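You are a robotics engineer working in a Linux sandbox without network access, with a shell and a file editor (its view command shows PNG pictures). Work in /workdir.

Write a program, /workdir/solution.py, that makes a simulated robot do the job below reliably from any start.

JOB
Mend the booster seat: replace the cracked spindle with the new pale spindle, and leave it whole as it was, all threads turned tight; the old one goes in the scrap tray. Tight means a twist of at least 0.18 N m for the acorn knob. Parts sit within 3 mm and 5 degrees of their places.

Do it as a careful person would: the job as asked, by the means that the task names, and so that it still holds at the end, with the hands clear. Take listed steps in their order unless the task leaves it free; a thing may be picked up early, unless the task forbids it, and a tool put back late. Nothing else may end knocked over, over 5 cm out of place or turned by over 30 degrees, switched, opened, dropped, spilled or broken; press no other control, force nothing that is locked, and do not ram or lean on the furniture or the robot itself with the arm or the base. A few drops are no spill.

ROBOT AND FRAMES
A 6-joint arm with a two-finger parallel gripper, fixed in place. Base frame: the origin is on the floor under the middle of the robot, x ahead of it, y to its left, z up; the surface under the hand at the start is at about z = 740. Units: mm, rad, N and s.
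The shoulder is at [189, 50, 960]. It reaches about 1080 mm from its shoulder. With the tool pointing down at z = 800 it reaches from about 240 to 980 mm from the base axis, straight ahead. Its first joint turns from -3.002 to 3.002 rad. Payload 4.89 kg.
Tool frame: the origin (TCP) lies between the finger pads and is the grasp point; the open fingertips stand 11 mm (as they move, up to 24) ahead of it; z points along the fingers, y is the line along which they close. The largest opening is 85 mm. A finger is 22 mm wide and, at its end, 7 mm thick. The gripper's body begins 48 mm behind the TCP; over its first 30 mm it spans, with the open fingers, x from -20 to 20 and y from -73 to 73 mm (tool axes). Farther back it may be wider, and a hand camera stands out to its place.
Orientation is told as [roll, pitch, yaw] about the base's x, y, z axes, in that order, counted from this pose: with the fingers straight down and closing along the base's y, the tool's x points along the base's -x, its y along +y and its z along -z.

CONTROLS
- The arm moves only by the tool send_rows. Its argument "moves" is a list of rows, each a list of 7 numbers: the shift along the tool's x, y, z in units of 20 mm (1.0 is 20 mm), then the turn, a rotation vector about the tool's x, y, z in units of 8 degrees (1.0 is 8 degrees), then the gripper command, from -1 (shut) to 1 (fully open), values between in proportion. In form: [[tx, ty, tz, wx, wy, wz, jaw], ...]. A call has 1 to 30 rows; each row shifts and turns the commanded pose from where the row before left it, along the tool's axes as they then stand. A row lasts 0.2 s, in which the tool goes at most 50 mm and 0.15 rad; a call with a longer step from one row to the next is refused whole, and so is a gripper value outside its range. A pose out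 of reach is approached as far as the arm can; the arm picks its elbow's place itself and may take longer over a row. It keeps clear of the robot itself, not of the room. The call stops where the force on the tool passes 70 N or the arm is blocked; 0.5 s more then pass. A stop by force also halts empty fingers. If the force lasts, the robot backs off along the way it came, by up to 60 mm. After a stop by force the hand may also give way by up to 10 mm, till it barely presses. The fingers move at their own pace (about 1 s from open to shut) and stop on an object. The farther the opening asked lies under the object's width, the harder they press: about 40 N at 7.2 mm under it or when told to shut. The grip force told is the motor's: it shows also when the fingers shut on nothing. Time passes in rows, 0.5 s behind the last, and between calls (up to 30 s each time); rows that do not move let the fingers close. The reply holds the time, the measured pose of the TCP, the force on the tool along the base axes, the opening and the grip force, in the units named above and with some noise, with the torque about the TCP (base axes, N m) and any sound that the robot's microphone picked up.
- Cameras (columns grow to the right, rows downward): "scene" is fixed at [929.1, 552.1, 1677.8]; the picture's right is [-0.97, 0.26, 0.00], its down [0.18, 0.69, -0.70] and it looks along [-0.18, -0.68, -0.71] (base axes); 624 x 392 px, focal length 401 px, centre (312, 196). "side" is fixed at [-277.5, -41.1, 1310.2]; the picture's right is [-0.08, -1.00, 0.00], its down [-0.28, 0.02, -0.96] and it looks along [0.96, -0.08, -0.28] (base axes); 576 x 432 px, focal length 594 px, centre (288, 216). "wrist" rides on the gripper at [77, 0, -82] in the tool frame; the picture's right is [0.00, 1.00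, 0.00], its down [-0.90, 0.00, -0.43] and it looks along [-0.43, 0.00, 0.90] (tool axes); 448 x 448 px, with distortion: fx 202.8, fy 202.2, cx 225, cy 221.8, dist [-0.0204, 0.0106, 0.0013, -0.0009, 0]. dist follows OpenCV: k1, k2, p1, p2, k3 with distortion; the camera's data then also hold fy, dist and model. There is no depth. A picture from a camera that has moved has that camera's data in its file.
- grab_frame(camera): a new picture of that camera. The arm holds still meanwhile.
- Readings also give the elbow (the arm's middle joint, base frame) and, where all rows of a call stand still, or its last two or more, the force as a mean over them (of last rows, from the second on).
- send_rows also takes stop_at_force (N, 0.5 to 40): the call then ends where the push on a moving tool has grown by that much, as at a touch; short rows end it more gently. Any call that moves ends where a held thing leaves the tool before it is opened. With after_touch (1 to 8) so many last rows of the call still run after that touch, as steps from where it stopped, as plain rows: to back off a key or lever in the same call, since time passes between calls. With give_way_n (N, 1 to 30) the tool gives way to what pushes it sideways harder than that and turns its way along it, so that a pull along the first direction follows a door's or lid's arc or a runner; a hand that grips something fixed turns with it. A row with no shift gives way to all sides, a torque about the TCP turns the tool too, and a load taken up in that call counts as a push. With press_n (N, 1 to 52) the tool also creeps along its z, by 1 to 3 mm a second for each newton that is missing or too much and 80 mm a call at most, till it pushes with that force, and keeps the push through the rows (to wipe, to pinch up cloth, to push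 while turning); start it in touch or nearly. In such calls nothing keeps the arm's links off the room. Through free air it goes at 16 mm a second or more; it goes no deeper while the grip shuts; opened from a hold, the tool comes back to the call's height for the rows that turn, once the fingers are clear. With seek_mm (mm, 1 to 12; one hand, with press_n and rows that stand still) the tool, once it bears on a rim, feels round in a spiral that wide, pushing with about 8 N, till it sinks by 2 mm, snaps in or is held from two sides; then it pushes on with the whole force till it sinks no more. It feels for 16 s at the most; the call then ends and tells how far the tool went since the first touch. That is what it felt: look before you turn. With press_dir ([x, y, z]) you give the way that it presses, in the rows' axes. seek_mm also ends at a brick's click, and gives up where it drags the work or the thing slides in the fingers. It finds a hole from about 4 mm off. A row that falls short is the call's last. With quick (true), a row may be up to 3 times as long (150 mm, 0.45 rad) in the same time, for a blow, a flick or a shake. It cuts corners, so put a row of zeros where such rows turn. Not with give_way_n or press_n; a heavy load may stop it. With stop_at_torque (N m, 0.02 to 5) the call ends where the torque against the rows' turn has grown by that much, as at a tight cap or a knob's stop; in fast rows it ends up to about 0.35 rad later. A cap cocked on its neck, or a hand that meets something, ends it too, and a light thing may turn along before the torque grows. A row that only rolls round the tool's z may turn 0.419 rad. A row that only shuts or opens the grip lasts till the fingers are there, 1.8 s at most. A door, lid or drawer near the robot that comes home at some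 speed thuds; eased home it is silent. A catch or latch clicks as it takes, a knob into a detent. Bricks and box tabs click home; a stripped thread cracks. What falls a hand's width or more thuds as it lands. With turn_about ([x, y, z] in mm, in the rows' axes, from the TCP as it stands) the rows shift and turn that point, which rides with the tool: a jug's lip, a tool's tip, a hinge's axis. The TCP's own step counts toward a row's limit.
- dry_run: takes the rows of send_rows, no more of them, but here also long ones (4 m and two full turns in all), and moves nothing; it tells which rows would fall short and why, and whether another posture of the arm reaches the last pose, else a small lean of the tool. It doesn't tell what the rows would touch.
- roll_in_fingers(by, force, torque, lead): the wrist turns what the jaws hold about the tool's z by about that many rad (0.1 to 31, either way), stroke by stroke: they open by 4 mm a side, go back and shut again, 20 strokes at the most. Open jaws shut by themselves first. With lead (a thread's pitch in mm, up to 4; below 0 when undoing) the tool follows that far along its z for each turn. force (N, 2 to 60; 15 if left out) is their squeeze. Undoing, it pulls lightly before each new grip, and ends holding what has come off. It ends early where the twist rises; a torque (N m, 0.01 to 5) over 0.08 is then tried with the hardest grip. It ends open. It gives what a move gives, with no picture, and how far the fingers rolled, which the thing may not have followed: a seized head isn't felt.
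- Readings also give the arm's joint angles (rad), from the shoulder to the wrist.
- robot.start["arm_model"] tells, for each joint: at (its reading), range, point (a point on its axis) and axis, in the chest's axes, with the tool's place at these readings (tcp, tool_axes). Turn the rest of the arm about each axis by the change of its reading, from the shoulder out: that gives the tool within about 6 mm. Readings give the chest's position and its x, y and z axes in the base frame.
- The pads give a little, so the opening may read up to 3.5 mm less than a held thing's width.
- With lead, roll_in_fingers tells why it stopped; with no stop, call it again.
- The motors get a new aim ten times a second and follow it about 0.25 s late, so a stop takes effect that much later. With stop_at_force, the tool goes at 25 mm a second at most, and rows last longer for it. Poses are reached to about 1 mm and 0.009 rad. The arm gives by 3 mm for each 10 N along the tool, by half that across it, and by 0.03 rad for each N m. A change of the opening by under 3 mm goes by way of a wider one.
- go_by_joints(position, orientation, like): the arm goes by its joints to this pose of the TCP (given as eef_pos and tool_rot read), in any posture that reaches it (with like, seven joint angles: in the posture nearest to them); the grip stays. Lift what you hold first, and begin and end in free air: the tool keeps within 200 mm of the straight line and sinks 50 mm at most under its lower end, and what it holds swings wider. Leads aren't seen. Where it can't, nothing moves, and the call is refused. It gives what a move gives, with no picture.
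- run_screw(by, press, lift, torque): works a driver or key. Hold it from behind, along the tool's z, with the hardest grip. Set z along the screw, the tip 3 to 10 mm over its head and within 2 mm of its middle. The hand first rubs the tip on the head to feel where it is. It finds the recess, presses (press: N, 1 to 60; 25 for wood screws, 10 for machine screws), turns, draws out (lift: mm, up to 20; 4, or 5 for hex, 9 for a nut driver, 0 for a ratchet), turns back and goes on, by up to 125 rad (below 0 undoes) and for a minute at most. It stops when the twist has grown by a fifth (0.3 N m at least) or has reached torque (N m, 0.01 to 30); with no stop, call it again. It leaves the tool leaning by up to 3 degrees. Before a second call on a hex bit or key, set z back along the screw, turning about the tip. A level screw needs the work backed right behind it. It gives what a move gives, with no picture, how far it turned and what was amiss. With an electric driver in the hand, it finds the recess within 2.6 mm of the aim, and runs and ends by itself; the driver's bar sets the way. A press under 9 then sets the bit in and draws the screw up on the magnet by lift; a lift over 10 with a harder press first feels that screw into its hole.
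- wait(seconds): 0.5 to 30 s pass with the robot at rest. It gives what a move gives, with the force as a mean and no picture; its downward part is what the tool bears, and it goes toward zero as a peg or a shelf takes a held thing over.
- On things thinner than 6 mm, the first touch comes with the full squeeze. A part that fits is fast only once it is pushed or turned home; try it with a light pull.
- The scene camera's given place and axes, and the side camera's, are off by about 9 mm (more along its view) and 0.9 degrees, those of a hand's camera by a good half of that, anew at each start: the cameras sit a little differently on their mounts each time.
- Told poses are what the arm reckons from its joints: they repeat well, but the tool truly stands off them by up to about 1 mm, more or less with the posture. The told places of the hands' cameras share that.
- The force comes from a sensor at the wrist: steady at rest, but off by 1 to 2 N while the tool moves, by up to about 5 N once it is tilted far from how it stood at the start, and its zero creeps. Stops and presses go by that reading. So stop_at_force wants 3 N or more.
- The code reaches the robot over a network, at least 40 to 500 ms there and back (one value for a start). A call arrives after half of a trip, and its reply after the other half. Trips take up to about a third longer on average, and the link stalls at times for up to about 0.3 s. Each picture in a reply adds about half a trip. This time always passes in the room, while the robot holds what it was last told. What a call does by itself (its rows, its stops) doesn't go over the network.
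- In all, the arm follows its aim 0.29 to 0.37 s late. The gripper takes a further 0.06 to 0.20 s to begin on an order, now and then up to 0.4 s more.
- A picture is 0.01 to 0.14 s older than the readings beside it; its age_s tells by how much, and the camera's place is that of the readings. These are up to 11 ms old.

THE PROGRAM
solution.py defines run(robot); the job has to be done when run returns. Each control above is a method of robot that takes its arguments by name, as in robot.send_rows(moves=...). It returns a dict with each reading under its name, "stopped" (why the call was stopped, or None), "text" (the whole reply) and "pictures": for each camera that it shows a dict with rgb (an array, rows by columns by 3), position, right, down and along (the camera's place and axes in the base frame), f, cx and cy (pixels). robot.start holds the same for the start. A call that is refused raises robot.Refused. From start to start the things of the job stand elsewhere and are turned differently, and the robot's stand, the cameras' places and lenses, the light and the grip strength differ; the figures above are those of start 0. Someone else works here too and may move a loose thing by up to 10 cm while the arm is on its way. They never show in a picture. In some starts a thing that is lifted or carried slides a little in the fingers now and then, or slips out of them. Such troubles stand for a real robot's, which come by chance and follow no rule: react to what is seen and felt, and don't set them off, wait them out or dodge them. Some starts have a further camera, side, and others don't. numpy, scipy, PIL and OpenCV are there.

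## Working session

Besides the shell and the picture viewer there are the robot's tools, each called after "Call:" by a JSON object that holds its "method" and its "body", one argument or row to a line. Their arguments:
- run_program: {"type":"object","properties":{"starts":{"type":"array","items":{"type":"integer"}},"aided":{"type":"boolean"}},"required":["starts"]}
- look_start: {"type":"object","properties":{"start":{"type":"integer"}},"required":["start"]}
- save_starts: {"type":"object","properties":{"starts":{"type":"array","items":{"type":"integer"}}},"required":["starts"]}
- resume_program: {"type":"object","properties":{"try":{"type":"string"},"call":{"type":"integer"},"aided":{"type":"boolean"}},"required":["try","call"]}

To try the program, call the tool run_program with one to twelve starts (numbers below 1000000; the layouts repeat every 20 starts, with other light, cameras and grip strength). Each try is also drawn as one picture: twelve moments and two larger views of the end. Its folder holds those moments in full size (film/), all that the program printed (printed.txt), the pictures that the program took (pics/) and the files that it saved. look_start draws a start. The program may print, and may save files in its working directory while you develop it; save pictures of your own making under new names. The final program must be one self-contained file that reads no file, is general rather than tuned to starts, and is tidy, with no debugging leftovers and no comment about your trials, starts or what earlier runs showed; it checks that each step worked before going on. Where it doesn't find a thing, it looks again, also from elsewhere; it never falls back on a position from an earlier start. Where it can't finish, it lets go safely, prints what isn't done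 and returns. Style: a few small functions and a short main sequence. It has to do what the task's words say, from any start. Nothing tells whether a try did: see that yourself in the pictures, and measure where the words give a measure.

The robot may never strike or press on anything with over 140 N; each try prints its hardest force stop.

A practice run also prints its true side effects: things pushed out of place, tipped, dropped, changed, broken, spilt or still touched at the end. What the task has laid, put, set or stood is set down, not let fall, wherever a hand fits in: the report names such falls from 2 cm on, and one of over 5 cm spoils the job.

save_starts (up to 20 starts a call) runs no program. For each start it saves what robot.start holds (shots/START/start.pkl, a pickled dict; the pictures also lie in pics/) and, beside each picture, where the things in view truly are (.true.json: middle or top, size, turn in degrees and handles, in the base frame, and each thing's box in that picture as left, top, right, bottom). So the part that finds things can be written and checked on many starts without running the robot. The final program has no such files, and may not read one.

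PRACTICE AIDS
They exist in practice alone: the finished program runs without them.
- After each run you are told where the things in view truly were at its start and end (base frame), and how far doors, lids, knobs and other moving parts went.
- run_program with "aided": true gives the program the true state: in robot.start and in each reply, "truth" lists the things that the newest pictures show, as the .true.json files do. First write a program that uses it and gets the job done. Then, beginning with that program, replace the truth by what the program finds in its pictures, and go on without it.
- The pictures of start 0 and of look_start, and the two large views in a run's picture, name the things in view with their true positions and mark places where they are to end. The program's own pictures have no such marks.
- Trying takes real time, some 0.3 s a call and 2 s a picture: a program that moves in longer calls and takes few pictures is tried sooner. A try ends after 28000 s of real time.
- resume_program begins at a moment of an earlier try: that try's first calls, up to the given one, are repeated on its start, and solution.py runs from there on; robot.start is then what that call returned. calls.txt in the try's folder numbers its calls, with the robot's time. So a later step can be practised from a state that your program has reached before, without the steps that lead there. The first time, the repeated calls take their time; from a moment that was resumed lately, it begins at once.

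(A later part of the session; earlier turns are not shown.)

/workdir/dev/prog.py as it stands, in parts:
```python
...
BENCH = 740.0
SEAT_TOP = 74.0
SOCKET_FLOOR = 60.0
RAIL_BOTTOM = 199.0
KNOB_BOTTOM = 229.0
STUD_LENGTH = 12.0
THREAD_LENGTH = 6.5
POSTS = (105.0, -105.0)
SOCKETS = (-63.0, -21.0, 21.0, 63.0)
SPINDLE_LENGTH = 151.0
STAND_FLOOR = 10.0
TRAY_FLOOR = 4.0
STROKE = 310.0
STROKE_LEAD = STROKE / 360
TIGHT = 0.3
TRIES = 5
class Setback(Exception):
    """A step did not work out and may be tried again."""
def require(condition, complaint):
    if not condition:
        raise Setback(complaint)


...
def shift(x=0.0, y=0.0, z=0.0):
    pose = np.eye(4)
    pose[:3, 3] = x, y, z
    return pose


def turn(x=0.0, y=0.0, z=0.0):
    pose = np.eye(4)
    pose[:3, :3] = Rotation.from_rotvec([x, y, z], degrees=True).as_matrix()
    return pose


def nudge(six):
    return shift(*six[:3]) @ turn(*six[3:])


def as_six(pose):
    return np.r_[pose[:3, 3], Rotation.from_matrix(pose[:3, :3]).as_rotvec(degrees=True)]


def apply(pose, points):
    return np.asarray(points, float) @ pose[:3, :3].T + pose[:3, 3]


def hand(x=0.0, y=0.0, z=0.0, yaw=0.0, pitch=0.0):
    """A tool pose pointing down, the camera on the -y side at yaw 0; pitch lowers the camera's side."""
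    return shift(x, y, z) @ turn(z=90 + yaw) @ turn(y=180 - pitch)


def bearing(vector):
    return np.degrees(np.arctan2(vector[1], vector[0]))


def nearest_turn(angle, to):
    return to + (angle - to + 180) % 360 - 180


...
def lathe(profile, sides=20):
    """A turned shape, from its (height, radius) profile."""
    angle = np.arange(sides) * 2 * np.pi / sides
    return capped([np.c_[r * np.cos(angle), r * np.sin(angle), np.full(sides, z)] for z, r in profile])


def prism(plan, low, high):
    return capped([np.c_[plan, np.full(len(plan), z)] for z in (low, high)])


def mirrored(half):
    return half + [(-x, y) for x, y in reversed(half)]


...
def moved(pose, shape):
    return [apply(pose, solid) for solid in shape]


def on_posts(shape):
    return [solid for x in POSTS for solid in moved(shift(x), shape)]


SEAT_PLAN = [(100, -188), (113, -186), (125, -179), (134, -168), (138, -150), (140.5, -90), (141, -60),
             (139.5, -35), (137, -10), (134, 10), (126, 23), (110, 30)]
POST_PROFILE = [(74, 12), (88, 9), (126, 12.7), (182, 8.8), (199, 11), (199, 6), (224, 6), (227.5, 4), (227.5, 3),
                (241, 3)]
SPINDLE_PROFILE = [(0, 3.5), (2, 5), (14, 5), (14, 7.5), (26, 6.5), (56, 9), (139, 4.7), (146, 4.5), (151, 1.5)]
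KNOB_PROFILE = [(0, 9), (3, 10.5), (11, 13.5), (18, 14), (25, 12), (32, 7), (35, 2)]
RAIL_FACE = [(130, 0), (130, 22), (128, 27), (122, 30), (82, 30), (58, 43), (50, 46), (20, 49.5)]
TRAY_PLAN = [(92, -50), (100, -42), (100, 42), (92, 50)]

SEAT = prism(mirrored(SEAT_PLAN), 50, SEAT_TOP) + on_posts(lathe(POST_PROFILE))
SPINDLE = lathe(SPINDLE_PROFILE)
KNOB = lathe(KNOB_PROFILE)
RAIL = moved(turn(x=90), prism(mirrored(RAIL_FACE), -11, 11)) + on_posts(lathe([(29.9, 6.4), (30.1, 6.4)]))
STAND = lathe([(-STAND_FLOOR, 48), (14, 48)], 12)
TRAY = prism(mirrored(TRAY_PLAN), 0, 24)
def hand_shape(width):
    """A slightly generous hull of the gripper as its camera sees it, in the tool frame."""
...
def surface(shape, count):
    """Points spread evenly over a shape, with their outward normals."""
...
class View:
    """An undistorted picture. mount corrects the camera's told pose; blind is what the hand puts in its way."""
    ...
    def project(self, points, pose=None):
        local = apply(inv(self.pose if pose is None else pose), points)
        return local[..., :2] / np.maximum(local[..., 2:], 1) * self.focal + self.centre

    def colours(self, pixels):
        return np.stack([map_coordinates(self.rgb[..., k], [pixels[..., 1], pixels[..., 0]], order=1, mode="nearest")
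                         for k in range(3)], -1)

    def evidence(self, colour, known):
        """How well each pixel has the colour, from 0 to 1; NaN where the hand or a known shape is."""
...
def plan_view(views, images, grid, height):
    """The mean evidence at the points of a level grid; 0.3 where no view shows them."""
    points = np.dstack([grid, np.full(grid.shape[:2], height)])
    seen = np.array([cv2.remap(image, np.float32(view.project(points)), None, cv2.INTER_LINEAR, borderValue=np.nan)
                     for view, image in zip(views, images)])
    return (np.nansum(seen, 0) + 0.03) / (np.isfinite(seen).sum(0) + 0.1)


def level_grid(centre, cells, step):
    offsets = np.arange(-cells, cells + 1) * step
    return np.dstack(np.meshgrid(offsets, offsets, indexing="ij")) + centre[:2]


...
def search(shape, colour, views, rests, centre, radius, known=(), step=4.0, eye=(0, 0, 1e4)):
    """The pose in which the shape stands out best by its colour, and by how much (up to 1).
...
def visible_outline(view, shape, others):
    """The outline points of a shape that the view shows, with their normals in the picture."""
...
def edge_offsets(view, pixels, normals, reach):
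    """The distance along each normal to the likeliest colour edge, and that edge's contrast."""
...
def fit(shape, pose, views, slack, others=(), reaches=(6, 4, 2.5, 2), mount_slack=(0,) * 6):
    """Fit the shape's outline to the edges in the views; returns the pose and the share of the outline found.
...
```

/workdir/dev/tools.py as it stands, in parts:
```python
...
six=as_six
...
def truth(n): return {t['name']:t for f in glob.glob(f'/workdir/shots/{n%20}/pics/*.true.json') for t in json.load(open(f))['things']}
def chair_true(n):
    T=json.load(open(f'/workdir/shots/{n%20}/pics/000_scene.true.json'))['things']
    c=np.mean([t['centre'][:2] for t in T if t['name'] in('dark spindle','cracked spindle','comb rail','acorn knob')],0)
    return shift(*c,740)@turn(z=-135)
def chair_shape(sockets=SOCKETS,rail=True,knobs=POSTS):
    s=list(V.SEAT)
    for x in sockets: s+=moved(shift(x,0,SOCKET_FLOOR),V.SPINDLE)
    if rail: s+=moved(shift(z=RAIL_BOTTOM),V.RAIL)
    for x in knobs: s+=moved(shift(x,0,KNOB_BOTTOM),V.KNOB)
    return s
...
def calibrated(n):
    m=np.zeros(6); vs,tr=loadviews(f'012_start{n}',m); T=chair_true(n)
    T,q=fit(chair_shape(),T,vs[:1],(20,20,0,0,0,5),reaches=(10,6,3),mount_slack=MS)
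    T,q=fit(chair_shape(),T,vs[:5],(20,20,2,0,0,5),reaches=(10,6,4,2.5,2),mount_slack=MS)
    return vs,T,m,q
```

```bash
cd /workdir/dev; cat > shapefit.py <<'EOF'
from tools import *
import copy
names=['SEAT_PLAN','POST_PROFILE','SPINDLE_PROFILE','KNOB_PROFILE','RAIL_FACE','TRAY_PLAN']
P0={k:np.array(getattr(V,k),float) for k in names}; P0['misc']=np.array([[SEAT_TOP,11],[24,0.]])
def build(P):
    L={k:[tuple(r) for r in v] for k,v in P.items()}
    V.SEAT=prism(mirrored(L['SEAT_PLAN']),50,P['misc'][0,0])+on_posts(lathe(L['POST_PROFILE']))
    V.SPINDLE=lathe(L['SPINDLE_PROFILE']); V.KNOB=lathe(L['KNOB_PROFILE']); h=P['misc'][0,1]
    V.RAIL=moved(turn(x=90),prism(mirrored(L['RAIL_FACE']),-h,h))+on_posts(lathe([(29.9,6.4),(30.1,6.4)]))
    V.TRAY=prism(mirrored(L['TRAY_PLAN']),0,P['misc'][1,0])
def flat(P): return np.concatenate([P[k].ravel() for k in P0])
def unflat(x):
    P={};i=0
    for k in P0: n=P0[k].size; P[k]=x[i:i+n].reshape(-1,2); i+=n
    return P
def verts(shape): return np.concatenate([s.reshape(-1,3) for s in shape])
def edges(shape):
    E=[];o=0
    for s in shape:
        i=o+np.arange(s.shape[0]*s.shape[1]).reshape(s.shape[:2]); o+=i.size
        E+=[np.c_[i[:-1].ravel(),i[1:].ravel()],np.c_[i.ravel(),np.roll(i,-1,1).ravel()]]
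    return np.concatenate(E)
def onedge(p,vs,E):
    a=vs[E[:,0]];d=vs[E[:,1]]-a;l=(d*d).sum(1)+1e-9
    t=(((p[:,None]-a)*d).sum(2)/l).clip(0,1); k=norm(p[:,None]-a-t[...,None]*d,axis=2).argmin(1)
    return E[k],t[np.arange(len(p)),k]
x0=flat(P0); x=x0.copy()
sig=flat({k:np.full_like(v,1.5) for k,v in P0.items()}); S=unflat(sig)
S['POST_PROFILE'][4:,0]=1e-3; S['POST_PROFILE'][0,0]=1e-3; S['POST_PROFILE'][5:,1]=1e-3; S['SPINDLE_PROFILE'][[0,1,2,3,7,8],0]=1e-3; S['SPINDLE_PROFILE'][[0,1,2,7,8],1]=1e-3
S['KNOB_PROFILE'][[0,-1],0]=1e-3; S['RAIL_FACE'][0,1]=1e-3; S['RAIL_FACE'][[3,4],1]=1e-3; S['misc'][0,0]=1e-3; S['POST_PROFILE'][1:4,0]=4; S['SPINDLE_PROFILE'][4:7,0]=4; sig=flat(S)
for it in range(3):
    build(unflat(x)); sh=chair_shape(); v0=verts(sh); E=edges(sh); D=[]
    for k in range(len(x)):
        y=x.copy(); y[k]+=.01; build(unflat(y)); D.append((verts(chair_shape())-v0)*100)
    D=np.array(D); build(unflat(x)); A=np.diag(sig**-2.); b=-(x-x0)/sig**2; qs=[]; es=[]
    for n in range(10):
        vs,T,m,q=calibrated(n); qs.append(q); es.append(six(inv(chair_true(n))@T)[[0,1,2,5]]); Js=[];os_=[];ws=[]
        for v in vs[:5]+vs[5:7]:
            p,nn=visible_outline(v,moved(T,sh),[]); 
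            if not len(p): continue
            l=apply(inv(T),p); e,t=onedge(l,v0,E); px=v.project(p); o,c=edge_offsets(v,px,nn,2.5)
            G=np.stack([((v.project(apply(T,l+.01*np.eye(3)[k]))-px)*nn).sum(1)*100 for k in range(3)],1)
            dp=D[:,e[:,0]]*(1-t)[:,None]+D[:,e[:,1]]*t[:,None]
            J=(dp*G).sum(2).T
            N=[((v.project(apply(T@nudge(.01*np.eye(6)[k]),l))-px)*nn).sum(1)*100 for k in (0,1,5)]+[((v.project(p,v.told@nudge(m+.01*np.eye(6)[k]))-px)*nn).sum(1)*100 for k in range(6)]
            Js.append(np.c_[J,np.array(N).T]); os_.append(o); ws.append(c**2/(c**2+100)/(1+(o/.8)**2))
        J=np.vstack(Js);o=np.concatenate(os_);w=np.concatenate(ws)/10; H=J.T*w@J; g=J.T*w@o; K=len(x)
        Hn=inv(H[K:,K:]); A+=H[:K,:K]-H[:K,K:]@Hn@H[K:,:K]; b+=g[:K]-H[:K,K:]@Hn@g[K:]
    x=x+np.linalg.solve(A,b); print(np.round(qs,2),np.mean(es,0),np.std(es,0))
for k,v in unflat(x).items(): print(k,'=',[tuple(r) for r in v.round(1).tolist()])
EOF
time python3 shapefit.py
```

```text
[0.85 0.87 0.89 0.74 0.82 0.88 0.88 0.87 0.72 0.85] [-0.2  -0.04 -0.01  0.01] [0.3  0.37 0.5  0.09]
[0.9  0.91 0.91 0.84 0.86 0.91 0.92 0.89 0.79 0.89] [-0.14 -0.05 -0.11  0.03] [0.3  0.36 0.42 0.09]
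[0.9  0.91 0.91 0.84 0.87 0.91 0.92 0.9  0.81 0.89] [-0.14 -0.05 -0.14  0.04] [0.3  0.36 0.4  0.09]
SEAT_PLAN = [(100.0, -187.8), (113.3, -186.3), (125.7, -179.9), (135.3, -168.1), (138.8, -150.5), (140.4, -90.0), (141.3, -59.9), (139.7, -35.2), (136.0, -10.1), (132.6, 9.5), (125.3, 22.1), (109.3, 29.6)]
POST_PROFILE = [(74.0, 11.3), (88.8, 8.4), (124.3, 12.3), (182.4, 8.1), (199.0, 11.0), (199.0, 6.0), (224.0, 6.0), (227.5, 4.0), (227.5, 3.0), (241.0, 3.0)]
SPINDLE_PROFILE = [(0.0, 3.5), (2.0, 5.0), (14.0, 5.0), (14.0, 7.2), (25.7, 5.9), (56.3, 8.4), (138.8, 4.1), (146.0, 4.5), (151.0, 1.5)]
KNOB_PROFILE = [(0.0, 9.9), (3.0, 10.4), (10.7, 13.2), (19.5, 13.8), (25.5, 12.0), (31.6, 8.1), (35.0, 2.0)]
RAIL_FACE = [(129.3, 0.0), (129.7, 21.9), (128.0, 27.2), (121.8, 30.0), (82.4, 30.0), (58.3, 43.0), (49.7, 45.9), (19.3, 49.6)]
TRAY_PLAN = [(92.0, -50.0), (100.0, -42.0), (100.0, 42.0), (92.0, 50.0)]
misc = [(74.0, 10.9), (24.0, 0.0)]
real	0m54.497s
user	0m52.828s
sys	0m4.421s
```

```bash
cd /workdir/dev; python3 - <<'EOF'
s=open('prog.py').read()
a=s.index('SEAT_PLAN = '); b=s.index('TRAY_PLAN = ')
s=s[:a]+'''SEAT_PLAN = [(100, -187.8), (113.3, -186.3), (125.7, -179.9), (135.3, -168.1), (138.8, -150.5), (140.4, -90),
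             (141.3, -60), (139.7, -35), (136, -10), (132.6, 9.5), (125.3, 22.1), (109.3, 29.6)]
POST_PROFILE = [(74, 11.3), (89, 8.4), (124, 12.3), (182, 8.1), (199, 11), (199, 6), (224, 6), (227.5, 4), (227.5, 3),
                (241, 3)]
SPINDLE_PROFILE = [(0, 3.5), (2, 5), (14, 5), (14, 7.2), (26, 5.9), (56, 8.4), (139, 4.2), (146, 4.2), (151, 1.5)]
KNOB_PROFILE = [(0, 9.5), (3, 10.4), (10.7, 13.2), (19.5, 13.8), (25.5, 12), (31.6, 8.1), (35, 2)]
RAIL_FACE = [(129.5, 0), (129.7, 22), (128, 27.2), (122, 30), (82.4, 30), (58.3, 43), (49.7, 46), (19.3, 49.6)]
'''+s[b:]
s+='''

# ---------------------------------------------------------------- the arm

def lean_and_yaw(pose):
    """Split a tool's orientation into its lean from straight down (a rotation vector) and its yaw."""
    axis = np.cross([0, 0, -1], pose[:3, 2])
    lean = axis / (norm(axis) + 1e-9) * np.degrees(np.arctan2(norm(axis), -pose[2, 2]))
    return lean, bearing(-(turn(*-lean) @ pose)[:2, 0])


def wrist_points(pose):
    """The centres of the wrist's three joints, from the hand back, and of the shoulder."""
    centre, shoulder = apply(pose, [0, 0, -242]), np.array([60.0, 0, 960])
    out = (centre - shoulder)[:2]
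    side = turn(z=bearing(out) - np.degrees(np.arcsin(min(1, 134 / norm(out)))))[:3, 1]
    back = np.cross(pose[:3, 2], side)
    second = centre - 100 * back / norm(back)
    return centre, second, second - 127 * side, shoulder


def in_reach(pose):
    *_, first, shoulder = wrist_points(pose)
    return norm(first - shoulder) < 812


def pulled_in(pose):
    """The pose, brought towards the robot as far as the arm's reach needs."""
    while not in_reach(pose):
        pose = shift(*-5 * pose[:2, 3] / norm(pose[:2, 3])) @ pose
    return pose


def arm_spheres(pose, opening):
    """Centres and radii of spheres that cover the hand, its camera and the wrist."""
    y = opening / 2
    finger = [(0, y + 2, 12, 11), (0, y + 4, -5, 13), (0, y + 10, -28, 19), (0, 28 + y / 2, -60, 22)]
    body = [(77, 0, -90, 25), (-48, 0, -88, 28)] + [(0, 0, z, 42) for z in range(-95, -280, -30)]
    local = np.array(finger + [(x, -y, z, r) for x, y, z, r in finger] + body)
    centre, second, first, shoulder = wrist_points(pose)
    elbow = (first + shoulder) / 2 + [0, 0, 200]
    links = np.concatenate([np.linspace(a, a + (b - a) * part, 5) for a, b, part in
                            ((centre, second, 1.3), (second, first, 1.25), (first, elbow, 0.5))])
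    return np.r_[apply(pose, local[:, :3]), links], np.r_[local[:, 3], np.full(len(links), 44)]


class Arm:
    """Moves the tool, always starting from where it is measured to be."""

    def __init__(self, robot):
        self.robot = robot
        self.reading = robot.start
        self.opening = min(85.0, self.width)

    @property
    def pose(self):
        pose = shift(*self.reading["eef_pos"])
        pose[:3, :3] = Rotation.from_euler("xyz", self.reading["tool_rot"]).as_matrix()
        return pose @ turn(y=180)

    @property
    def width(self):
        return self.reading["width"]

    @property
    def roll(self):
        """The last joint's angle."""
        return np.degrees(self.reading["joint angles"][-1])

    def send(self, steps, **options):
        """Send steps (shift and turn in the tool's axes), one a row; returns whether something stopped them."""
        rows = [[*map(float, np.divide(step, [20, 20, 20, 8, 8, 8])), self.opening / 42.5 - 1] for step in steps]
        for first in range(0, len(rows), 30):
            self.reading = self.robot.send_rows(moves=rows[first:first + 30], **options)
            if self.reading["stopped"]:
                return True
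        return False

    def steps_to(self, target):
        """Steps along the straight line to the target, turning the way that keeps the last joint in its range."""
        start = self.pose
        (lean, yaw), (end_lean, end_yaw) = lean_and_yaw(start), lean_and_yaw(target)
        base = np.degrees(self.reading["joint angles"][0])
        yaw = nearest_turn(yaw, base - self.roll)
        end_yaw = nearest_turn(end_yaw, base + bearing(target[:2, 3]) - bearing(start[:2, 3]))
        count = int(max(norm((target - start)[:3, 3]) / 40, (norm(end_lean - lean) + abs(end_yaw - yaw)) / 8)) + 1
        way = np.linspace(np.r_[start[:3, 3], lean, yaw], np.r_[target[:3, 3], end_lean, end_yaw], count + 1)
        poses = [nudge(point[:6]) @ turn(z=point[6]) @ turn(y=180) for point in way]
        return [as_six(inv(before) @ after) for before, after in zip(poses, poses[1:])]

    def move(self, target):
        """Go to the target through free air."""
        require(in_reach(target), "a place is out of reach")
        for _ in range(2):
            require(not self.send(self.steps_to(target) + [np.zeros(6)]), self.reading["stopped"])
            if norm((target - self.pose)[:3, 3]) < 4:
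                return
        raise Setback("the arm did not get to its place")

    def settle(self, target):
        """Come exactly to the target, in short steps along the tool's z."""
        for gap in (5, 2, 0):
            self.move(target @ shift(z=-gap))

    def feel(self, target, force=4):
        """Go gently towards the target; returns whether something stopped the hand."""
        return self.send(self.steps_to(target), stop_at_force=force)

    def spin(self, angle, advance=0.0, **options):
        """Roll about the tool's z (clockwise, seen from behind), advancing along it."""
        count = int(abs(angle) / 23.5) + 1
        return self.send([np.array([0, 0, advance, 0, 0, angle]) / count] * count, **options)

    def grip(self, opening):
        self.opening = opening
        self.send([np.zeros(6)])


# ---------------------------------------------------------------- what is where

class Thing:
    """A thing's shape and pose. The pose follows its holder: the seat, the arm or nothing."""

    def __init__(self, name, shape, colour, thickness=0.0, home=None):
        self.name, self.shape, self.colour, self.thickness, self.home = name, shape, colour, thickness, home
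        self.holder = self.offset = None

    @property
    def pose(self):
        return self.offset if self.holder is None else self.holder.pose @ self.offset

    def put(self, pose, holder=None):
        self.holder, self.offset = holder, pose if holder is None else inv(holder.pose) @ pose


class Bench:
    """The arm and what is known of the things on the bench."""

    def __init__(self, robot):
        self.robot, self.arm = robot, Arm(robot)
        self.mount = np.zeros(6)
        self.overviews = []
        self.seat = Thing("seat", SEAT, red)
        self.rail = Thing("rail", RAIL, red, 22, shift(z=RAIL_BOTTOM))
        self.knobs = [Thing(f"{side} knob", KNOB, red, 28, shift(x, 0, KNOB_BOTTOM))
                      for side, x in zip(("right", "left"), POSTS)]
        self.spindles = [Thing("spindle", SPINDLE, red, 12, shift(x, 0, SOCKET_FLOOR)) for x in SOCKETS]
        self.cracked = None
        self.new = Thing("new spindle", SPINDLE, ochre, 12)
        self.stand = Thing("stand", STAND, bare_wood)
        self.tray = Thing("tray", TRAY, grey)
        parts = [self.rail] + self.knobs + self.spindles
        for part in parts:
            part.holder, part.offset = self.seat, part.home
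        self.things = [self.seat, self.new, self.stand, self.tray] + parts

    @property
    def held(self):
        return next((thing for thing in self.things if thing.holder is self.arm), None)

    def assembly(self, thing):
        """The thing's shape with all that is mounted on it, in its own frame."""
        return thing.shape + [solid for part in self.things if part.holder is thing
                              for solid in moved(part.offset, part.shape)]

    def standing(self, but=None):
        """The things on the bench whose place is known."""
        return [thing for thing in self.things if thing.offset is not None and thing.holder is not self.arm
                and (but is None or but not in (thing, thing.holder))]

    def others(self, but=None):
        return [solid for thing in self.standing(but) for solid in moved(thing.pose, thing.shape)]

    def obstacles(self, but=None):
        return np.concatenate([apply(thing.pose, surface(thing.shape, 1500 if thing is self.seat else 200)[0])
                               for thing in self.standing(but)])

    def clearance(self, poses, opening, but=None):
        """For each tool pose, the room that hand and wrist have from the things and the bench."""
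        tree = cKDTree(self.obstacles(but))
        spheres = [arm_spheres(pose, opening) for pose in poses]
        return np.array([np.r_[tree.query(centres)[0] - radii, (centres[:, 2] - radii - BENCH)[radii > 20]].min()
                         if in_reach(pose) else -99 for pose, (centres, radii) in zip(poses, spheres)])

    def hang(self, pose):
        """How far the hand and its load reach below the TCP in this pose."""
        centres, radii = arm_spheres(pose, self.arm.opening)
        load = moved(pose @ self.held.offset, self.held.shape) if self.held else []
        return pose[2, 3] - min([(centres[:, 2] - radii).min()] + [solid[..., 2].min() for solid in load])

    def travel(self, target):
        """Go to the target over the top of whatever stands near the way."""
        start = self.arm.pose
        points = self.obstacles()
        near = cKDTree(np.linspace(start[:2, 3], target[:2, 3], 20)).query(points[:, :2])[0] < 170
        height = points[near, 2].max(initial=BENCH + 50) + max(self.hang(start), self.hang(target)) + 15
        for pose in (start, target):
            if pose[2, 3] < height - 8:
                self.arm.move(pulled_in(shift(z=height - pose[2, 3]) @ pose))
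                self.check_hold()
        self.arm.move(target)
        self.check_hold()

    def check_hold(self):
        thing = self.held
        if thing and self.arm.width < thing.thickness - 6:
            thing.put(thing.pose)
            raise Setback(f"the {thing.name} is not in the fingers")

    def look(self, pose=None):
        """A picture of the hand camera, from this pose if one is given. It also tracks a slide of the held thing."""
        if pose is not None:
            self.travel(pulled_in(pose))
        picture = self.robot.grab_frame(camera="wrist")["pictures"]["wrist"]
        view = View(picture, self.mount, moved(self.arm.pose, hand_shape(self.arm.width)))
        thing = self.held
        if thing:
            slide, share = fit(moved(thing.offset, thing.shape), self.arm.pose, [view], (2, 0, 3, 0, 3, 0),
                               reaches=(12, 6, 3, 2))
            note("hold", thing, share, slide @ thing.offset, [view])
            view.blind += moved(thing.pose, thing.shape)
        return view

    def track_seat(self, views):
        """Correct the seat's pose from these views."""
        shape, others = self.assembly(self.seat), self.others(self.seat)
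        pose, share = fit(shape, self.seat.pose, views, (8, 8, 0, 0, 0, 3), others)
        note("seat", self.seat, share, pose, views)
        require(share > 0.5, "the seat is not where it was")
        self.seat.put(pose)

    def find(self, thing, views, rests, centre, radius, slack):
        """Search for a loose thing and fit it; returns whether it was found."""
        others = self.others(thing)
        pose, score = search(thing.shape, thing.colour, views, rests, centre, radius, others, step=3)
        pose, share = fit(thing.shape, pose, views, slack, others)
        note(f"find {score:.2f}", thing, share, pose, views)
        if score > 0.25 and share > 0.45:
            thing.put(pose)
            return True
        return False

    def facing(self, place):
        """A frame on the bench under this place, turned like the seat."""
        return shift(*place[:2], BENCH) @ turn(z=bearing(self.seat.pose[:2, 0]))


def note(*args):
    pass


# ---------------------------------------------------------------- looking round

def upright(height, yaws=(0,)):
    return [shift(z=height) @ turn(z=yaw) for yaw in yaws]


def search_seat(bench, view, centre, radius, yaws, step):
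    eye = view.pose[:3, 3] - [*centre[:2], 0]
    return search(bench.assembly(bench.seat), red, [view], upright(BENCH, yaws), centre, radius, step=step, eye=eye)[0]


def measure_seat(bench):
    """Find the seat, and from five views of it also how the hand camera sits on its mount."""
    seat, shape = bench.seat, bench.assembly(bench.seat)
    scene = View(bench.robot.grab_frame(camera="scene")["pictures"]["scene"])
    seat.put(search_seat(bench, scene, (550, 0), 700, range(0, 360, 10), 8))
    bench.arm.grip(85)
    views = [bench.look(seat.pose @ hand(0, -110, 380))]
    yaws = bearing(seat.pose[:2, 0]) + np.arange(-42, 43, 6)
    seat.put(search_seat(bench, views[0], seat.pose[:2, 3], 160, yaws, 5))
    mount_slack = (5, 5, 8, 0.7, 0.7, 0.7)
    pose, share = fit(shape, seat.pose, views, (20, 20, 0, 0, 0, 5), (), (14, 10, 6, 3), mount_slack)
    note("first", seat, share, pose, views)
    require(share > 0.55, "the seat was not found")
    seat.put(pose)
    for place in (hand(-30, -10, 320, -90), hand(0, -90, 295, 0, 35), hand(30, -10, 320, 90), hand(60, 30, 320, 145)):
        views.append(bench.look(seat.pose @ place))
    pose, share = fit(shape, seat.pose, views, (20, 20, 2, 0, 0, 5), (), (10, 6, 4, 2.5, 2), mount_slack)
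    note("survey", seat, share, pose, views)
    require(share > 0.6, "the views of the seat do not agree")
    seat.put(pose)
    return views[0], views[2]


def crack_score(spindle, view):
    """How much paler than the rest of the spindle its palest streaks are."""
    line = [(x, 0, z) for z in range(25, 120) for x in (-1.5, 0, 1.5)]
    green = view.colours(view.project(apply(spindle.pose, line)))[:, 1]
    return np.percentile(green, 93) / np.median(green)


def find_tray(bench, views, centre, radius):
    yaws = bearing(bench.seat.pose[:2, 0]) + np.arange(-90, 90, 6)
    return bench.find(bench.tray, views, upright(BENCH, yaws), centre, radius, (8, 8, 0, 0, 0, 4))


def find_new_spindle(bench, views, centre, radius):
    bench.stand.offset = None
    found = bench.find(bench.new, views, upright(BENCH + STAND_FLOOR), centre, radius, (8, 8, 0, 0, 0, 0))
    if found:
        bench.stand.put(bench.new.pose)
    return found


def survey(bench):
    seat = bench.seat
    overview, front = measure_seat(bench)
    scores = [crack_score(spindle, front) for spindle in bench.spindles]
    require(max(scores) > 1.3 * sorted(scores)[-2], "no spindle shows a crack")
    bench.cracked = bench.spindles[np.argmax(scores)]
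    bench.cracked.name, bench.new.home = "cracked spindle", bench.cracked.home
    bench.overviews = [overview] + [bench.look(seat.pose @ hand(x, y, 380)) for x, y in ((200, -130), (370, -110))]
    require(find_tray(bench, bench.overviews, seat.pose[:2, 3], 520), "the tray was not found")
    require(find_new_spindle(bench, bench.overviews, seat.pose[:2, 3], 520), "the new spindle was not found")


def free_spot(bench, thing, yaws, length):
    """A pose for the held thing on bare bench, near the seat and the robot, with room for the hand."""
    seat, step = bench.seat, 10
    grid, known = level_grid(seat.pose[:3, 3], 60, step), bench.others()
    views = bench.overviews
    bare = plan_view(views, [view.evidence(bare_wood, known) for view in views], grid, BENCH)
    room = step * cv2.distanceTransform(np.uint8(cv2.GaussianBlur(bare, (0, 0), 1) > 0.55), cv2.DIST_L2, 5)
    room = np.minimum(room, cKDTree(bench.obstacles()[:, :2]).query(grid)[0])
    cost = norm(grid - apply(seat.pose, [0, -80, 0])[:2], axis=2) + 0.5 * norm(grid, axis=2)
    spots = []
    for yaw in yaws:
        frame = bench.facing((0, 0)) @ turn(z=yaw)
        along = np.rint(np.linspace(-0.5, 0.5, 7)[:, None] * length * frame[:2, 0] / step).astype(int)
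        least = np.min([np.roll(room, cells, (0, 1)) for cells in along], 0)
        fits = (least > 60) & (norm(grid, axis=2) > 400)
        spots += zip((cost - 2 * np.minimum(least, 100))[fits], [shift(*place) @ frame for place in grid[fits]])
    for _, spot in sorted(spots, key=lambda entry: entry[0])[:400]:
        tool = spot @ inv(thing.offset)
        if bench.clearance([tool, shift(z=120) @ tool], 50).min() > 20:
            return spot
    raise Setback(f"there is no room for the {thing.name}")


# ---------------------------------------------------------------- handling parts

KNOB_GRASP = hand(z=32)
RAIL_GRASP = hand(z=44, yaw=90)
TOP_GRASP = hand(z=135)
SIDE_GRASP = hand(z=115, pitch=60) @ shift(z=-11)


def grasp(bench, thing, tool, offset, opening, approach):
    """Bring the open hand to the tool pose and shut it on the thing, which then lies at offset in the hand."""
    arm = bench.arm
    arm.grip(opening)
    bench.travel(tool @ shift(z=-approach))
    arm.move(tool @ shift(z=3 - approach))
    if arm.feel(tool, 5):
        arm.move(tool @ shift(z=-approach))
        raise Setback(f"the fingers met something on the way to the {thing.name}")
    arm.grip(0)
    if abs(arm.width - thing.thickness) > 4:
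        arm.grip(opening)
        arm.move(tool @ shift(z=-approach))
        raise Setback(f"the fingers did not shut on the {thing.name}")
    x, _, z = (inv(arm.pose) @ tool)[:3, 3]
    thing.put(arm.pose @ shift(x, 0, z) @ offset, arm)


def lift(bench, height, force=8):
    """Draw the held thing straight up; returns whether it came."""
    stuck = bench.arm.feel(shift(z=height) @ bench.arm.pose, force)
    bench.check_hold()
    return not stuck


def lower(bench, goal, gap, force=4):
    """Lower the held thing onto the goal pose from gap above it; returns how high above it the thing stopped."""
    thing = bench.held
    tool = goal @ inv(thing.offset)
    for height in (gap + 5, gap + 2, gap):
        bench.arm.move(shift(z=height) @ tool)
    bench.arm.feel(shift(z=-10) @ tool, force)
    bench.check_hold()
    note("lowered", thing, (thing.pose - goal)[2, 3], thing.pose, [])
    return (thing.pose - goal)[2, 3]


def release(bench, pose, holder, opening, retreat):
    """Let go of the held thing, which rests at the pose, and draw the hand back."""
    arm = bench.arm
    bench.held.put(pose, holder)
    arm.grip(opening)
    arm.move(arm.pose @ shift(z=-retreat))


def park(bench, thing):
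    """Stand the held thing on the bench."""
    spot = free_spot(bench, thing, (0, -45, -90), 240) if thing is bench.rail else free_spot(bench, thing, (0,), 0)
    bench.travel(shift(z=30) @ spot @ inv(thing.offset))
    bench.look()
    require(abs(lower(bench, spot, 12)) < 9, f"the {thing.name} did not come down on the bench")
    release(bench, spot, None, thing.thickness + 20, 50)


def pick_up(bench, thing, grasp_pose):
    """Take a part that was stood on the bench, after looking where it is now."""
    bench.arm.grip(60)
    view = bench.look(thing.pose @ grasp_pose @ shift(-40, 0, -110))
    if thing is bench.rail:
        rests, slack = upright(BENCH, bearing(thing.pose[:2, 0]) + np.arange(-88, 90, 4)), (6, 6, 0, 0, 0, 3)
    else:
        rests, slack = upright(BENCH, [bearing(thing.pose[:2, 0])]), (6, 6, 0, 0, 0, 0)
    require(bench.find(thing, [view], rests, thing.pose[:2, 3], 130, slack), f"the {thing.name} was not found")
    grasp(bench, thing, thing.pose @ grasp_pose, inv(grasp_pose), thing.thickness + 20, 32)


def regrip_knob(bench, knob, height, roll, opening):
    """Open, turn the wrist back to this angle, centre it on the post at this height above the knob's place, shut."""
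    arm = bench.arm
    arm.grip(38)
    arm.spin(roll - arm.roll)
    place = bench.seat.pose @ shift(z=height) @ knob.home @ KNOB_GRASP
    tool = shift(*place[:3, 3]) @ turn(z=lean_and_yaw(arm.pose)[1]) @ turn(y=180)
    miss = as_six(inv(arm.pose) @ tool)
    if norm(miss[:3]) > 0.8 or norm(miss[3:]) > 0.6:
        arm.send([miss])
    arm.grip(opening)
    require(abs(arm.width - knob.thickness) < 4, f"the fingers did not shut on the {knob.name}")


def unscrew(bench, knob):
    arm = bench.arm
    arm.grip(38)
    bench.track_seat([bench.look(knob.pose @ hand(0, 20, 80))])
    tool = knob.pose @ KNOB_GRASP
    bench.travel(shift(z=29) @ tool)
    arm.move(shift(z=26) @ tool)
    if arm.feel(tool, 5):
        arm.move(shift(z=29) @ tool)
        raise Setback(f"the fingers met something on the way to the {knob.name}")
    for stroke in range(16):
        height = min(stroke * STROKE_LEAD, THREAD_LENGTH)
        regrip_knob(bench, knob, height, STROKE / 2, 0 if stroke in (0, 7) or stroke > 7 else 23)
        arm.spin(-STROKE, -STROKE_LEAD)
        if (stroke + 1) * STROKE_LEAD > THREAD_LENGTH:
            knob.put(arm.pose @ inv(KNOB_GRASP), arm)
            if lift(bench, 12, 4):
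                arm.spin(-arm.roll, -6)
                return
            knob.put(bench.seat.pose @ knob.home, bench.seat)
    raise Setback(f"the {knob.name} does not come off")


def take_off_knob(bench, knob):
    if knob.holder is bench.seat:
        unscrew(bench, knob)
    if bench.held is knob:
        park(bench, knob)


def take_off_rail(bench, rail):
    if rail.holder is bench.seat:
        bench.arm.grip(60)
        bench.track_seat([bench.look(bench.seat.pose @ hand(0, -10, 310, 90))])
        grasp(bench, rail, rail.pose @ RAIL_GRASP, inv(RAIL_GRASP), 45, 35)
        require(lift(bench, 50), "the rail does not lift off")
    if bench.held is rail:
        park(bench, rail)


def scrap(bench, spindle):
    """Pull the cracked spindle and lay it in the tray."""
    arm, seat, tray = bench.arm, bench.seat, bench.tray
    if spindle.holder is seat:
        arm.grip(60)
        view = bench.look(seat.pose @ hand(-120, -70, 320))
        require(find_tray(bench, [view], tray.pose[:2, 3], 130), "the tray was not found")
        bench.track_seat([view, bench.look(spindle.pose @ shift(y=-70) @ SIDE_GRASP)])
        tool = spindle.pose @ SIDE_GRASP
        arm.grip(28)
        arm.move(tool @ shift(z=-30))
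        require(not arm.feel(tool, 5), "the fingers met something on the way to the cracked spindle")
        arm.grip(0)
        require(abs(arm.width - spindle.thickness) < 4, "the fingers did not shut on the cracked spindle")
        spindle.put(arm.pose @ inv(SIDE_GRASP), arm)
        require(lift(bench, 28), "the cracked spindle does not come out")
        arm.move(seat.pose @ shift(y=-70) @ inv(seat.pose) @ arm.pose)
    tools = []
    for yaw in (-90, 90):
        for lean in (-30, -15, 0, 15, 30):
            tool = tray.pose @ turn(x=lean) @ hand(yaw=yaw, pitch=-20)
            middle = apply(tool @ spindle.offset, [0, 0, SPINDLE_LENGTH / 2])
            tools.append(shift(*apply(tray.pose, [0, -lean / 4, TRAY_FLOOR + 20]) - middle) @ tool)
    room = np.minimum(bench.clearance(tools, 24, tray), bench.clearance([shift(z=100) @ tool for tool in tools], 24))
    note("room", tray, 0, tray.pose, [], room)
    tool = tools[np.argmax(room)]
    bench.travel(shift(z=40) @ tool)
    arm.feel(shift(z=-25) @ tool, 3)
    bench.check_hold()
    release(bench, spindle.pose, None, 24, 60)


def fetch_new_spindle(bench, spindle):
    bench.arm.grip(60)
    frame = bench.facing(spindle.pose[:3, 3])
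    views = [bench.look(frame @ hand(x, -70, 310)) for x in (-90, 110)]
    require(find_new_spindle(bench, views, frame[:2, 3], 130), "the new spindle was not found")
    tools = [bench.facing(spindle.pose[:3, 3]) @ shift(z=STAND_FLOOR) @ turn(z=yaw) @ TOP_GRASP
             for yaw in (0, 45, -45, 90, -90, 135)]
    tool = tools[np.argmax(np.minimum(bench.clearance(tools, 32, spindle), 30))]
    grasp(bench, spindle, tool, inv(TOP_GRASP), 32, 45)
    require(lift(bench, 22), "the new spindle does not come out of its stand")


def insert_spindle(bench, spindle):
    seat = bench.seat
    if bench.held is not spindle:
        fetch_new_spindle(bench, spindle)
    bench.travel(seat.pose @ shift(0, -60, 40) @ spindle.home @ inv(spindle.offset))
    bench.arm.move(seat.pose @ shift(z=32) @ spindle.home @ inv(spindle.offset))
    bench.track_seat([bench.look()])
    goal = seat.pose @ spindle.home
    if lower(bench, goal, 20) > 6:
        lift(bench, 20)
        raise Setback("the new spindle missed its socket")
    release(bench, goal, seat, 26, 50)


def put_on_rail(bench, rail):
    seat = bench.seat
    if bench.held is not rail:
        pick_up(bench, rail, RAIL_GRASP)
    bench.track_seat([bench.look(seat.pose @ shift(0, -45, 62) @ rail.home @ inv(rail.offset))])
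    goal = seat.pose @ rail.home
    bench.arm.move(shift(z=58) @ goal @ inv(rail.offset))
    if lower(bench, goal, 46, 6) > 4:
        bench.arm.feel(shift(z=55) @ goal @ inv(rail.offset), 10)
        raise Setback("the rail did not go down on the posts")
    release(bench, goal, seat, 45, 50)


def screw_on(bench, knob):
    arm, seat = bench.arm, bench.seat
    if bench.held is not knob:
        pick_up(bench, knob, KNOB_GRASP)
    bench.travel(seat.pose @ shift(z=24) @ knob.home @ inv(knob.offset))
    views = [bench.look()]
    spin = -STROKE / 2 - arm.roll
    arm.spin(spin)
    bench.track_seat(views + [bench.look()])
    if lower(bench, seat.pose @ knob.home @ turn(z=-spin), STUD_LENGTH + 4, 3) > THREAD_LENGTH + 3:
        lift(bench, 10)
        raise Setback(f"the {knob.name} missed its stud")
    knob.put(seat.pose @ knob.home, seat)
    for stroke in range(6):
        if stroke:
            regrip_knob(bench, knob, THREAD_LENGTH - stroke * STROKE_LEAD, -STROKE / 2, 23)
        if arm.spin(STROKE, press_n=3, stop_at_torque=0.25):
            break
    regrip_knob(bench, knob, 0, 0, 23)
    for _ in range(3):
        arm.reading = bench.robot.roll_in_fingers(by=15, force=15, torque=TIGHT, lead=1)
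        if arm.reading["stopped"] and arm.reading["fingers rolled"] < 0.2:
            break
    arm.opening = 42
    arm.move(arm.pose @ shift(z=-30))


def inspect(bench):
    seat = bench.seat
    bench.arm.grip(85)
    views = [bench.look(seat.pose @ hand(x, -110, 300, 0, 35)) for x in (60, -60)]
    bench.track_seat(views)
    for part in bench.things:
        if part.holder is seat:
            slack = (0, 0, 0, 2, 2, 0) if part.shape is SPINDLE else (0, 0, 4, 0, 0, 0)
            pose, share = fit(part.shape, part.pose, views, slack, bench.others(part))
            note("inspect", part, share, pose, views, as_six(inv(part.pose) @ pose))


def attempt(bench, step, *parts):
    for _ in range(TRIES):
        try:
            step(bench, *parts)
            return
        except Setback as setback:
            print(f"{step.__name__}: {setback}")
    raise SystemExit


def run(robot):
    bench = Bench(robot)
    try:
        attempt(bench, survey)
        for knob in bench.knobs:
            attempt(bench, take_off_knob, knob)
        attempt(bench, take_off_rail, bench.rail)
        attempt(bench, scrap, bench.cracked)
        attempt(bench, insert_spindle, bench.new)
        attempt(bench, put_on_rail, bench.rail)
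        for knob in reversed(bench.knobs):
            attempt(bench, screw_on, knob)
        attempt(bench, inspect)
    except SystemExit:
        print("gave up")
'''
open('prog.py','w').write(s)
EOF
cat > rec.py <<'EOF'
"""Development harness: records calls, replays an earlier try, compares estimates with the truth."""
import pickle,json,os,sys,time,traceback,zlib
import numpy as np,cv2
import prog
from prog import *
np.set_printoptions(precision=1,suppress=True,linewidth=170)
class End(BaseException): pass
class Rec:
    def __init__(s,robot,replay=None,upto=0,stop=None,out='log.pkl'):
        s.robot=robot; s.old=replay or []; s.upto=upto; s.stop=stop; s.n=0; s.truth=[]; s.f=open(out,'wb') if out else None
        s.start=s.old[0][2] if s.old else robot.start; s.save('start',{},s.start); s.t0=time.time(); s.time=0
        s.Refused=getattr(robot,'Refused',ValueError)
    def save(s,name,k,r):
        if s.f: pickle.dump((name,k,r),s.f); s.f.flush()
    def __getattr__(s,name):
        def call(**k):
            if s.stop and s.n>=s.stop: raise End
            s.n+=1
            if s.n<=s.upto:
                if s.old[s.n][0]!=name: print('REPLAY MISMATCH at',s.n,name,s.old[s.n][0]); raise End
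                r=s.old[s.n][2]
            elif s.robot is None: raise End
            else: r=getattr(s.robot,name)(**k)
            s.save(name,k,r); s.time=r.get('time_s',s.time)
            if r.get('truth') and r.get('pictures'): s.truth=r['truth']
            if s.n>s.upto or s.robot is None:
                extra=[l for l in r['text'].split('\n') if any(w in l for w in ('reach','leant','hardest','sound','hear','thud','click','crack','left the','slid','slip'))and not l.startswith(('truth','{','['))]
                if (r.get('stopped') and not any(w in r['stopped'] for w in('changed by as much',))) or extra: print(' #',s.n,name,(r.get('stopped') or '')[:90],[e[:110] for e in extra if not e.startswith('stopped')],r.get('fingers rolled',''))
            return r
        return call
def load(run):
    out=[]
    with open(f'/workdir/runs/{run}/log.pkl','rb') as f:
        try:
            while True: out.append(pickle.load(f))
        except EOFError: return out
CEN={'knob':('acorn',17.5),'rail':('comb rail',25),'spindle':('spindle',75.5),'tray':('scrap',4),'seat':('booster',0)}
def make_note(rec,hook=None):
    def note(tag,thing,share,pose,views,*more):
        key=[k for k in CEN if k in thing.name]; err=''
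        if key and rec.truth and views:
            name,h=CEN[key[0]]; c=apply(pose,[0,-79 if key[0]=='seat' else 0,120.5 if key[0]=='seat' else h])
            ts=[t for t in rec.truth if name in t['name'] and 'stand' not in t['name']]
            if ts:
                t=min(ts,key=lambda t:norm(np.array(t.get('centre',t.get('top')))-c)); e=c-t.get('centre',t.get('top'))
                err=f"err {turn(z=135)[:3,:3]@e} tilt {t.get('tilt')}"
                if key[0] in('rail','seat','tray'): err+=' dyaw %.1f'%((bearing(pose[:2,0])-t['yaw']+90)%180-90)
        if tag=='hold': more=(as_six(inv(thing.holder.pose)@pose@inv(thing.offset))[[0,2,4]],)
        if rec.n>=rec.upto or rec.robot is None: print(rec.n,'%.0fs'%rec.time,tag,thing.name,'%.2f'%share,err,*more)
        if hook: hook(rec,tag,thing,share,pose,views)
    return note
def main(robot,run=None,upto=0,stop=None,hook=None,out='log.pkl'):
    rec=Rec(robot,load(run) if run else None,upto,stop,out); prog.note=make_note(rec,hook)
    try: prog.run(rec)
    except End: pass
    except Exception: traceback.print_exc(file=sys.stdout)
    print('calls',rec.n,'real %.0f'%(time.time()-rec.t0))
EOF
cat > go.sh <<'EOF'
#!/bin/bash
# go.sh [run upto [stop]] : write the development wrapper
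if [ -z "$1" ]; then A=""; else A=",'$1',$2,${3:-None}"; fi
cat > /workdir/solution.py <<E
import sys; sys.path.insert(0,'/workdir/dev')
import rec
def run(robot): rec.main(robot$A)
E
EOF
chmod +x go.sh; ./go.sh; python3 -c "
import prog,numpy as np
print(prog.hand(0,0,0,0,30).round(2)); print(prog.lean_and_yaw(prog.hand(yaw=20,pitch=30)))
print(prog.wrist_points(prog.shift(317.9,-385.6,1186.6)@prog.turn(y=180)))"
```

```text
[[-0.   -1.    0.    0.  ]
 [-0.87  0.    0.5   0.  ]
 [-0.5   0.   -0.87  0.  ]
 [ 0.    0.    0.    1.  ]]
(array([28.19077857, 10.26060428,  0.        ]), np.float64(109.99999999999999))
(array([ 317.9, -385.6, 1428.6]), array([ 288.68598405, -289.96244842, 1428.6       ]), array([ 167.22629354, -327.06424868, 1428.6       ]), array([ 60.,   0., 960.]))
```

Call:
{"method": "run_program", "body": {
  "starts": [1],
  "aided": true
}}

```text
start 1: the program ran to its end; ended at 461 s after 253 calls; force stops 0; side effects: bs comb is still touched; picture: runs/019_start1/film.png
truly, at the start (base frame, mm): dark spindle middle [694.0, -180.0, 875.0], turned -135.0 degrees; pale spindle middle [396.0, -358.0, 825.0], turned -102.0 degrees; dark spindle middle [634.0, -240.0, 875.0], turned -135.0 degrees; dark spindle middle [605.0, -269.0, 875.0], turned -135.0 degrees; comb rail middle [649.0, -225.0, 964.0], turned -135.0 degrees; acorn knob middle [723.0, -151.0, 986.0], turned -135.0 degrees; acorn knob middle [575.0, -299.0, 986.0], turned -135.0 degrees; cracked spindle middle [664.0, -210.0, 875.0], turned -135.0 degrees; scrap top [856.0, 7.0, 744.0], turned -133.0 degrees
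truly, at the end (base frame, mm): dark spindle middle [704.0, -170.0, 887.0], turned -119.0 degrees; pale spindle middle [664.0, -210.0, 875.0], turned -102.0 degrees; dark spindle middle [635.0, -240.0, 875.0], turned -135.0 degrees; dark spindle middle [605.0, -269.0, 875.0], turned -135.0 degrees; comb rail middle [626.0, -247.0, 1030.0], turned -134.0 degrees; acorn knob middle [669.0, 55.0, 757.0], turned 8.0 degrees; acorn knob middle [529.0, -415.0, 757.0], turned 26.0 degrees; cracked spindle middle [859.0, 7.0, 752.0], turned -42.0 degrees; scrap top [856.0, 7.0, 744.0], turned -133.0 degrees; booster seat middle [593.0, -169.0, 860.0], turned -135.0 degrees; spindle stand middle [396.0, -358.0, 752.0], turned -102.0 degrees; scrap tray middle [856.0, 7.0, 752.0], turned -133.0 degrees
 [-2.4 -1.6  0. ] tilt None dyaw 0.2
16 27s find 0.67 new spindle 0.83 err [-0.5 -2.2  0.5] tilt 0
19 33s seat seat 0.86 err [-0.6 -0.1  0.5] tilt 0 dyaw 0.1
66 133s hold right knob 0.90 err [-0.4 -1.3  1.7] tilt 1 [ 1.3 -1.3  2.2]
70 138s lowered right knob 0.10 
76 148s seat seat 0.87 err [-0.3 -0.1  0.5] tilt 0 dyaw 0.0
122 249s hold left knob 1.00 err [-0.5 -2.   1.3] tilt 0 [ 1.5 -0.6  1.7]
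126 254s lowered left knob 0.80 
132 264s seat seat 0.86 err [-0.4 -0.3  0.5] tilt 0 dyaw 0.3
142 282s hold rail 0.93 err [-0.7 -0.3 -0.1] tilt 1 dyaw 0.2 [-0.4  0.5 -0.4]
146 287s lowered rail -0.01 
152 297s find 0.73 tray 0.64 err [-2.1  3.1  0. ] tilt None dyaw -0.1
155 302s seat seat 0.91 err [-0.4 -0.8  0.5] tilt 0 dyaw 0.4
161 312s room tray 0.00  [ 14.  -10.1   8.3  34.5  28.4 -99.  -99.   75.6  64.3  48.7]
173 338s find 0.68 new spindle 0.89 err [-0.1 -1.8  0.5] tilt 0
185 358s hold new spindle 0.62 err [-0.2 -1.1 -0.4] tilt 1 [-0.9  0.8 -0.9]
185 358s seat seat 0.83 err [-0.6 -0.4  0.5] tilt 0 dyaw 0.4
189 363s lowered new spindle 14.03 
insert_spindle: the new spindle missed its socket
195 371s hold new spindle 0.60 err [ 0.2 -0.3 -1.1] tilt 1 [-1.   0.7 -0.5]
195 371s seat seat 0.81 err [-0.6 -0.4  0.5] tilt 0 dyaw 0.4
199 377s lowered new spindle 0.02 
206 388s find 0.76 rail 0.63 err [-24.7  23.    0. ] tilt 0 dyaw 0.5
215 402s hold rail 0.45 err [-31.9  -1.    2.1] tilt 2 dyaw 0.3 [ 2.  -0.   1.1]
215 402s seat seat 0.74 err [-0.4 -1.   0.5] tilt 0 dyaw 0.4
220 410s lowered rail 11.21 
put_on_rail: the rail did not go down on the posts
223 414s hold rail 0.36 err [-35.6  -0.    8.9] tilt 16 dyaw 0.2 [ -7.1 -18.6  12.3]
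223 414s seat seat 0.57 err [-0.5 -0.7  0.5] tilt 0 dyaw 0.5
228 422s lowered rail 11.21 
put_on_rail: the rail did not go down on the posts
231 426s hold rail 0.37 err [-34.   -0.    6.7] tilt 17 dyaw 0.2 [ -5.9 -16.6  13. ]
231 426s seat seat 0.55 err [-0.2 -0.8  0.5] tilt 0 dyaw 0.5
236 434s lowered rail 10.81 
put_on_rail: the rail did not go down on the posts
239 438s hold rail 0.37 err [-34.8  -0.2   7.8] tilt 16 dyaw -0.3 [ -6.8 -18.1  12. ]
239 438s seat seat 0.55 err [-0.2 -0.7  0.5] tilt 0 dyaw 0.5
244 446s lowered rail 10.71 
put_on_rail: the rail did not go down on the posts
247 450s hold rail 0.39 err [-35.3  -0.9   8. ] tilt 17 dyaw 0.2 [ -6.9 -18.6  11.5]
247 450s seat seat 0.53 err [-0.3 -1.   0.5] tilt 0 dyaw 0.5
252 458s lowered rail 10.62 
put_on_rail: the rail did not go down on the posts
gave up
calls 253 real 647
```

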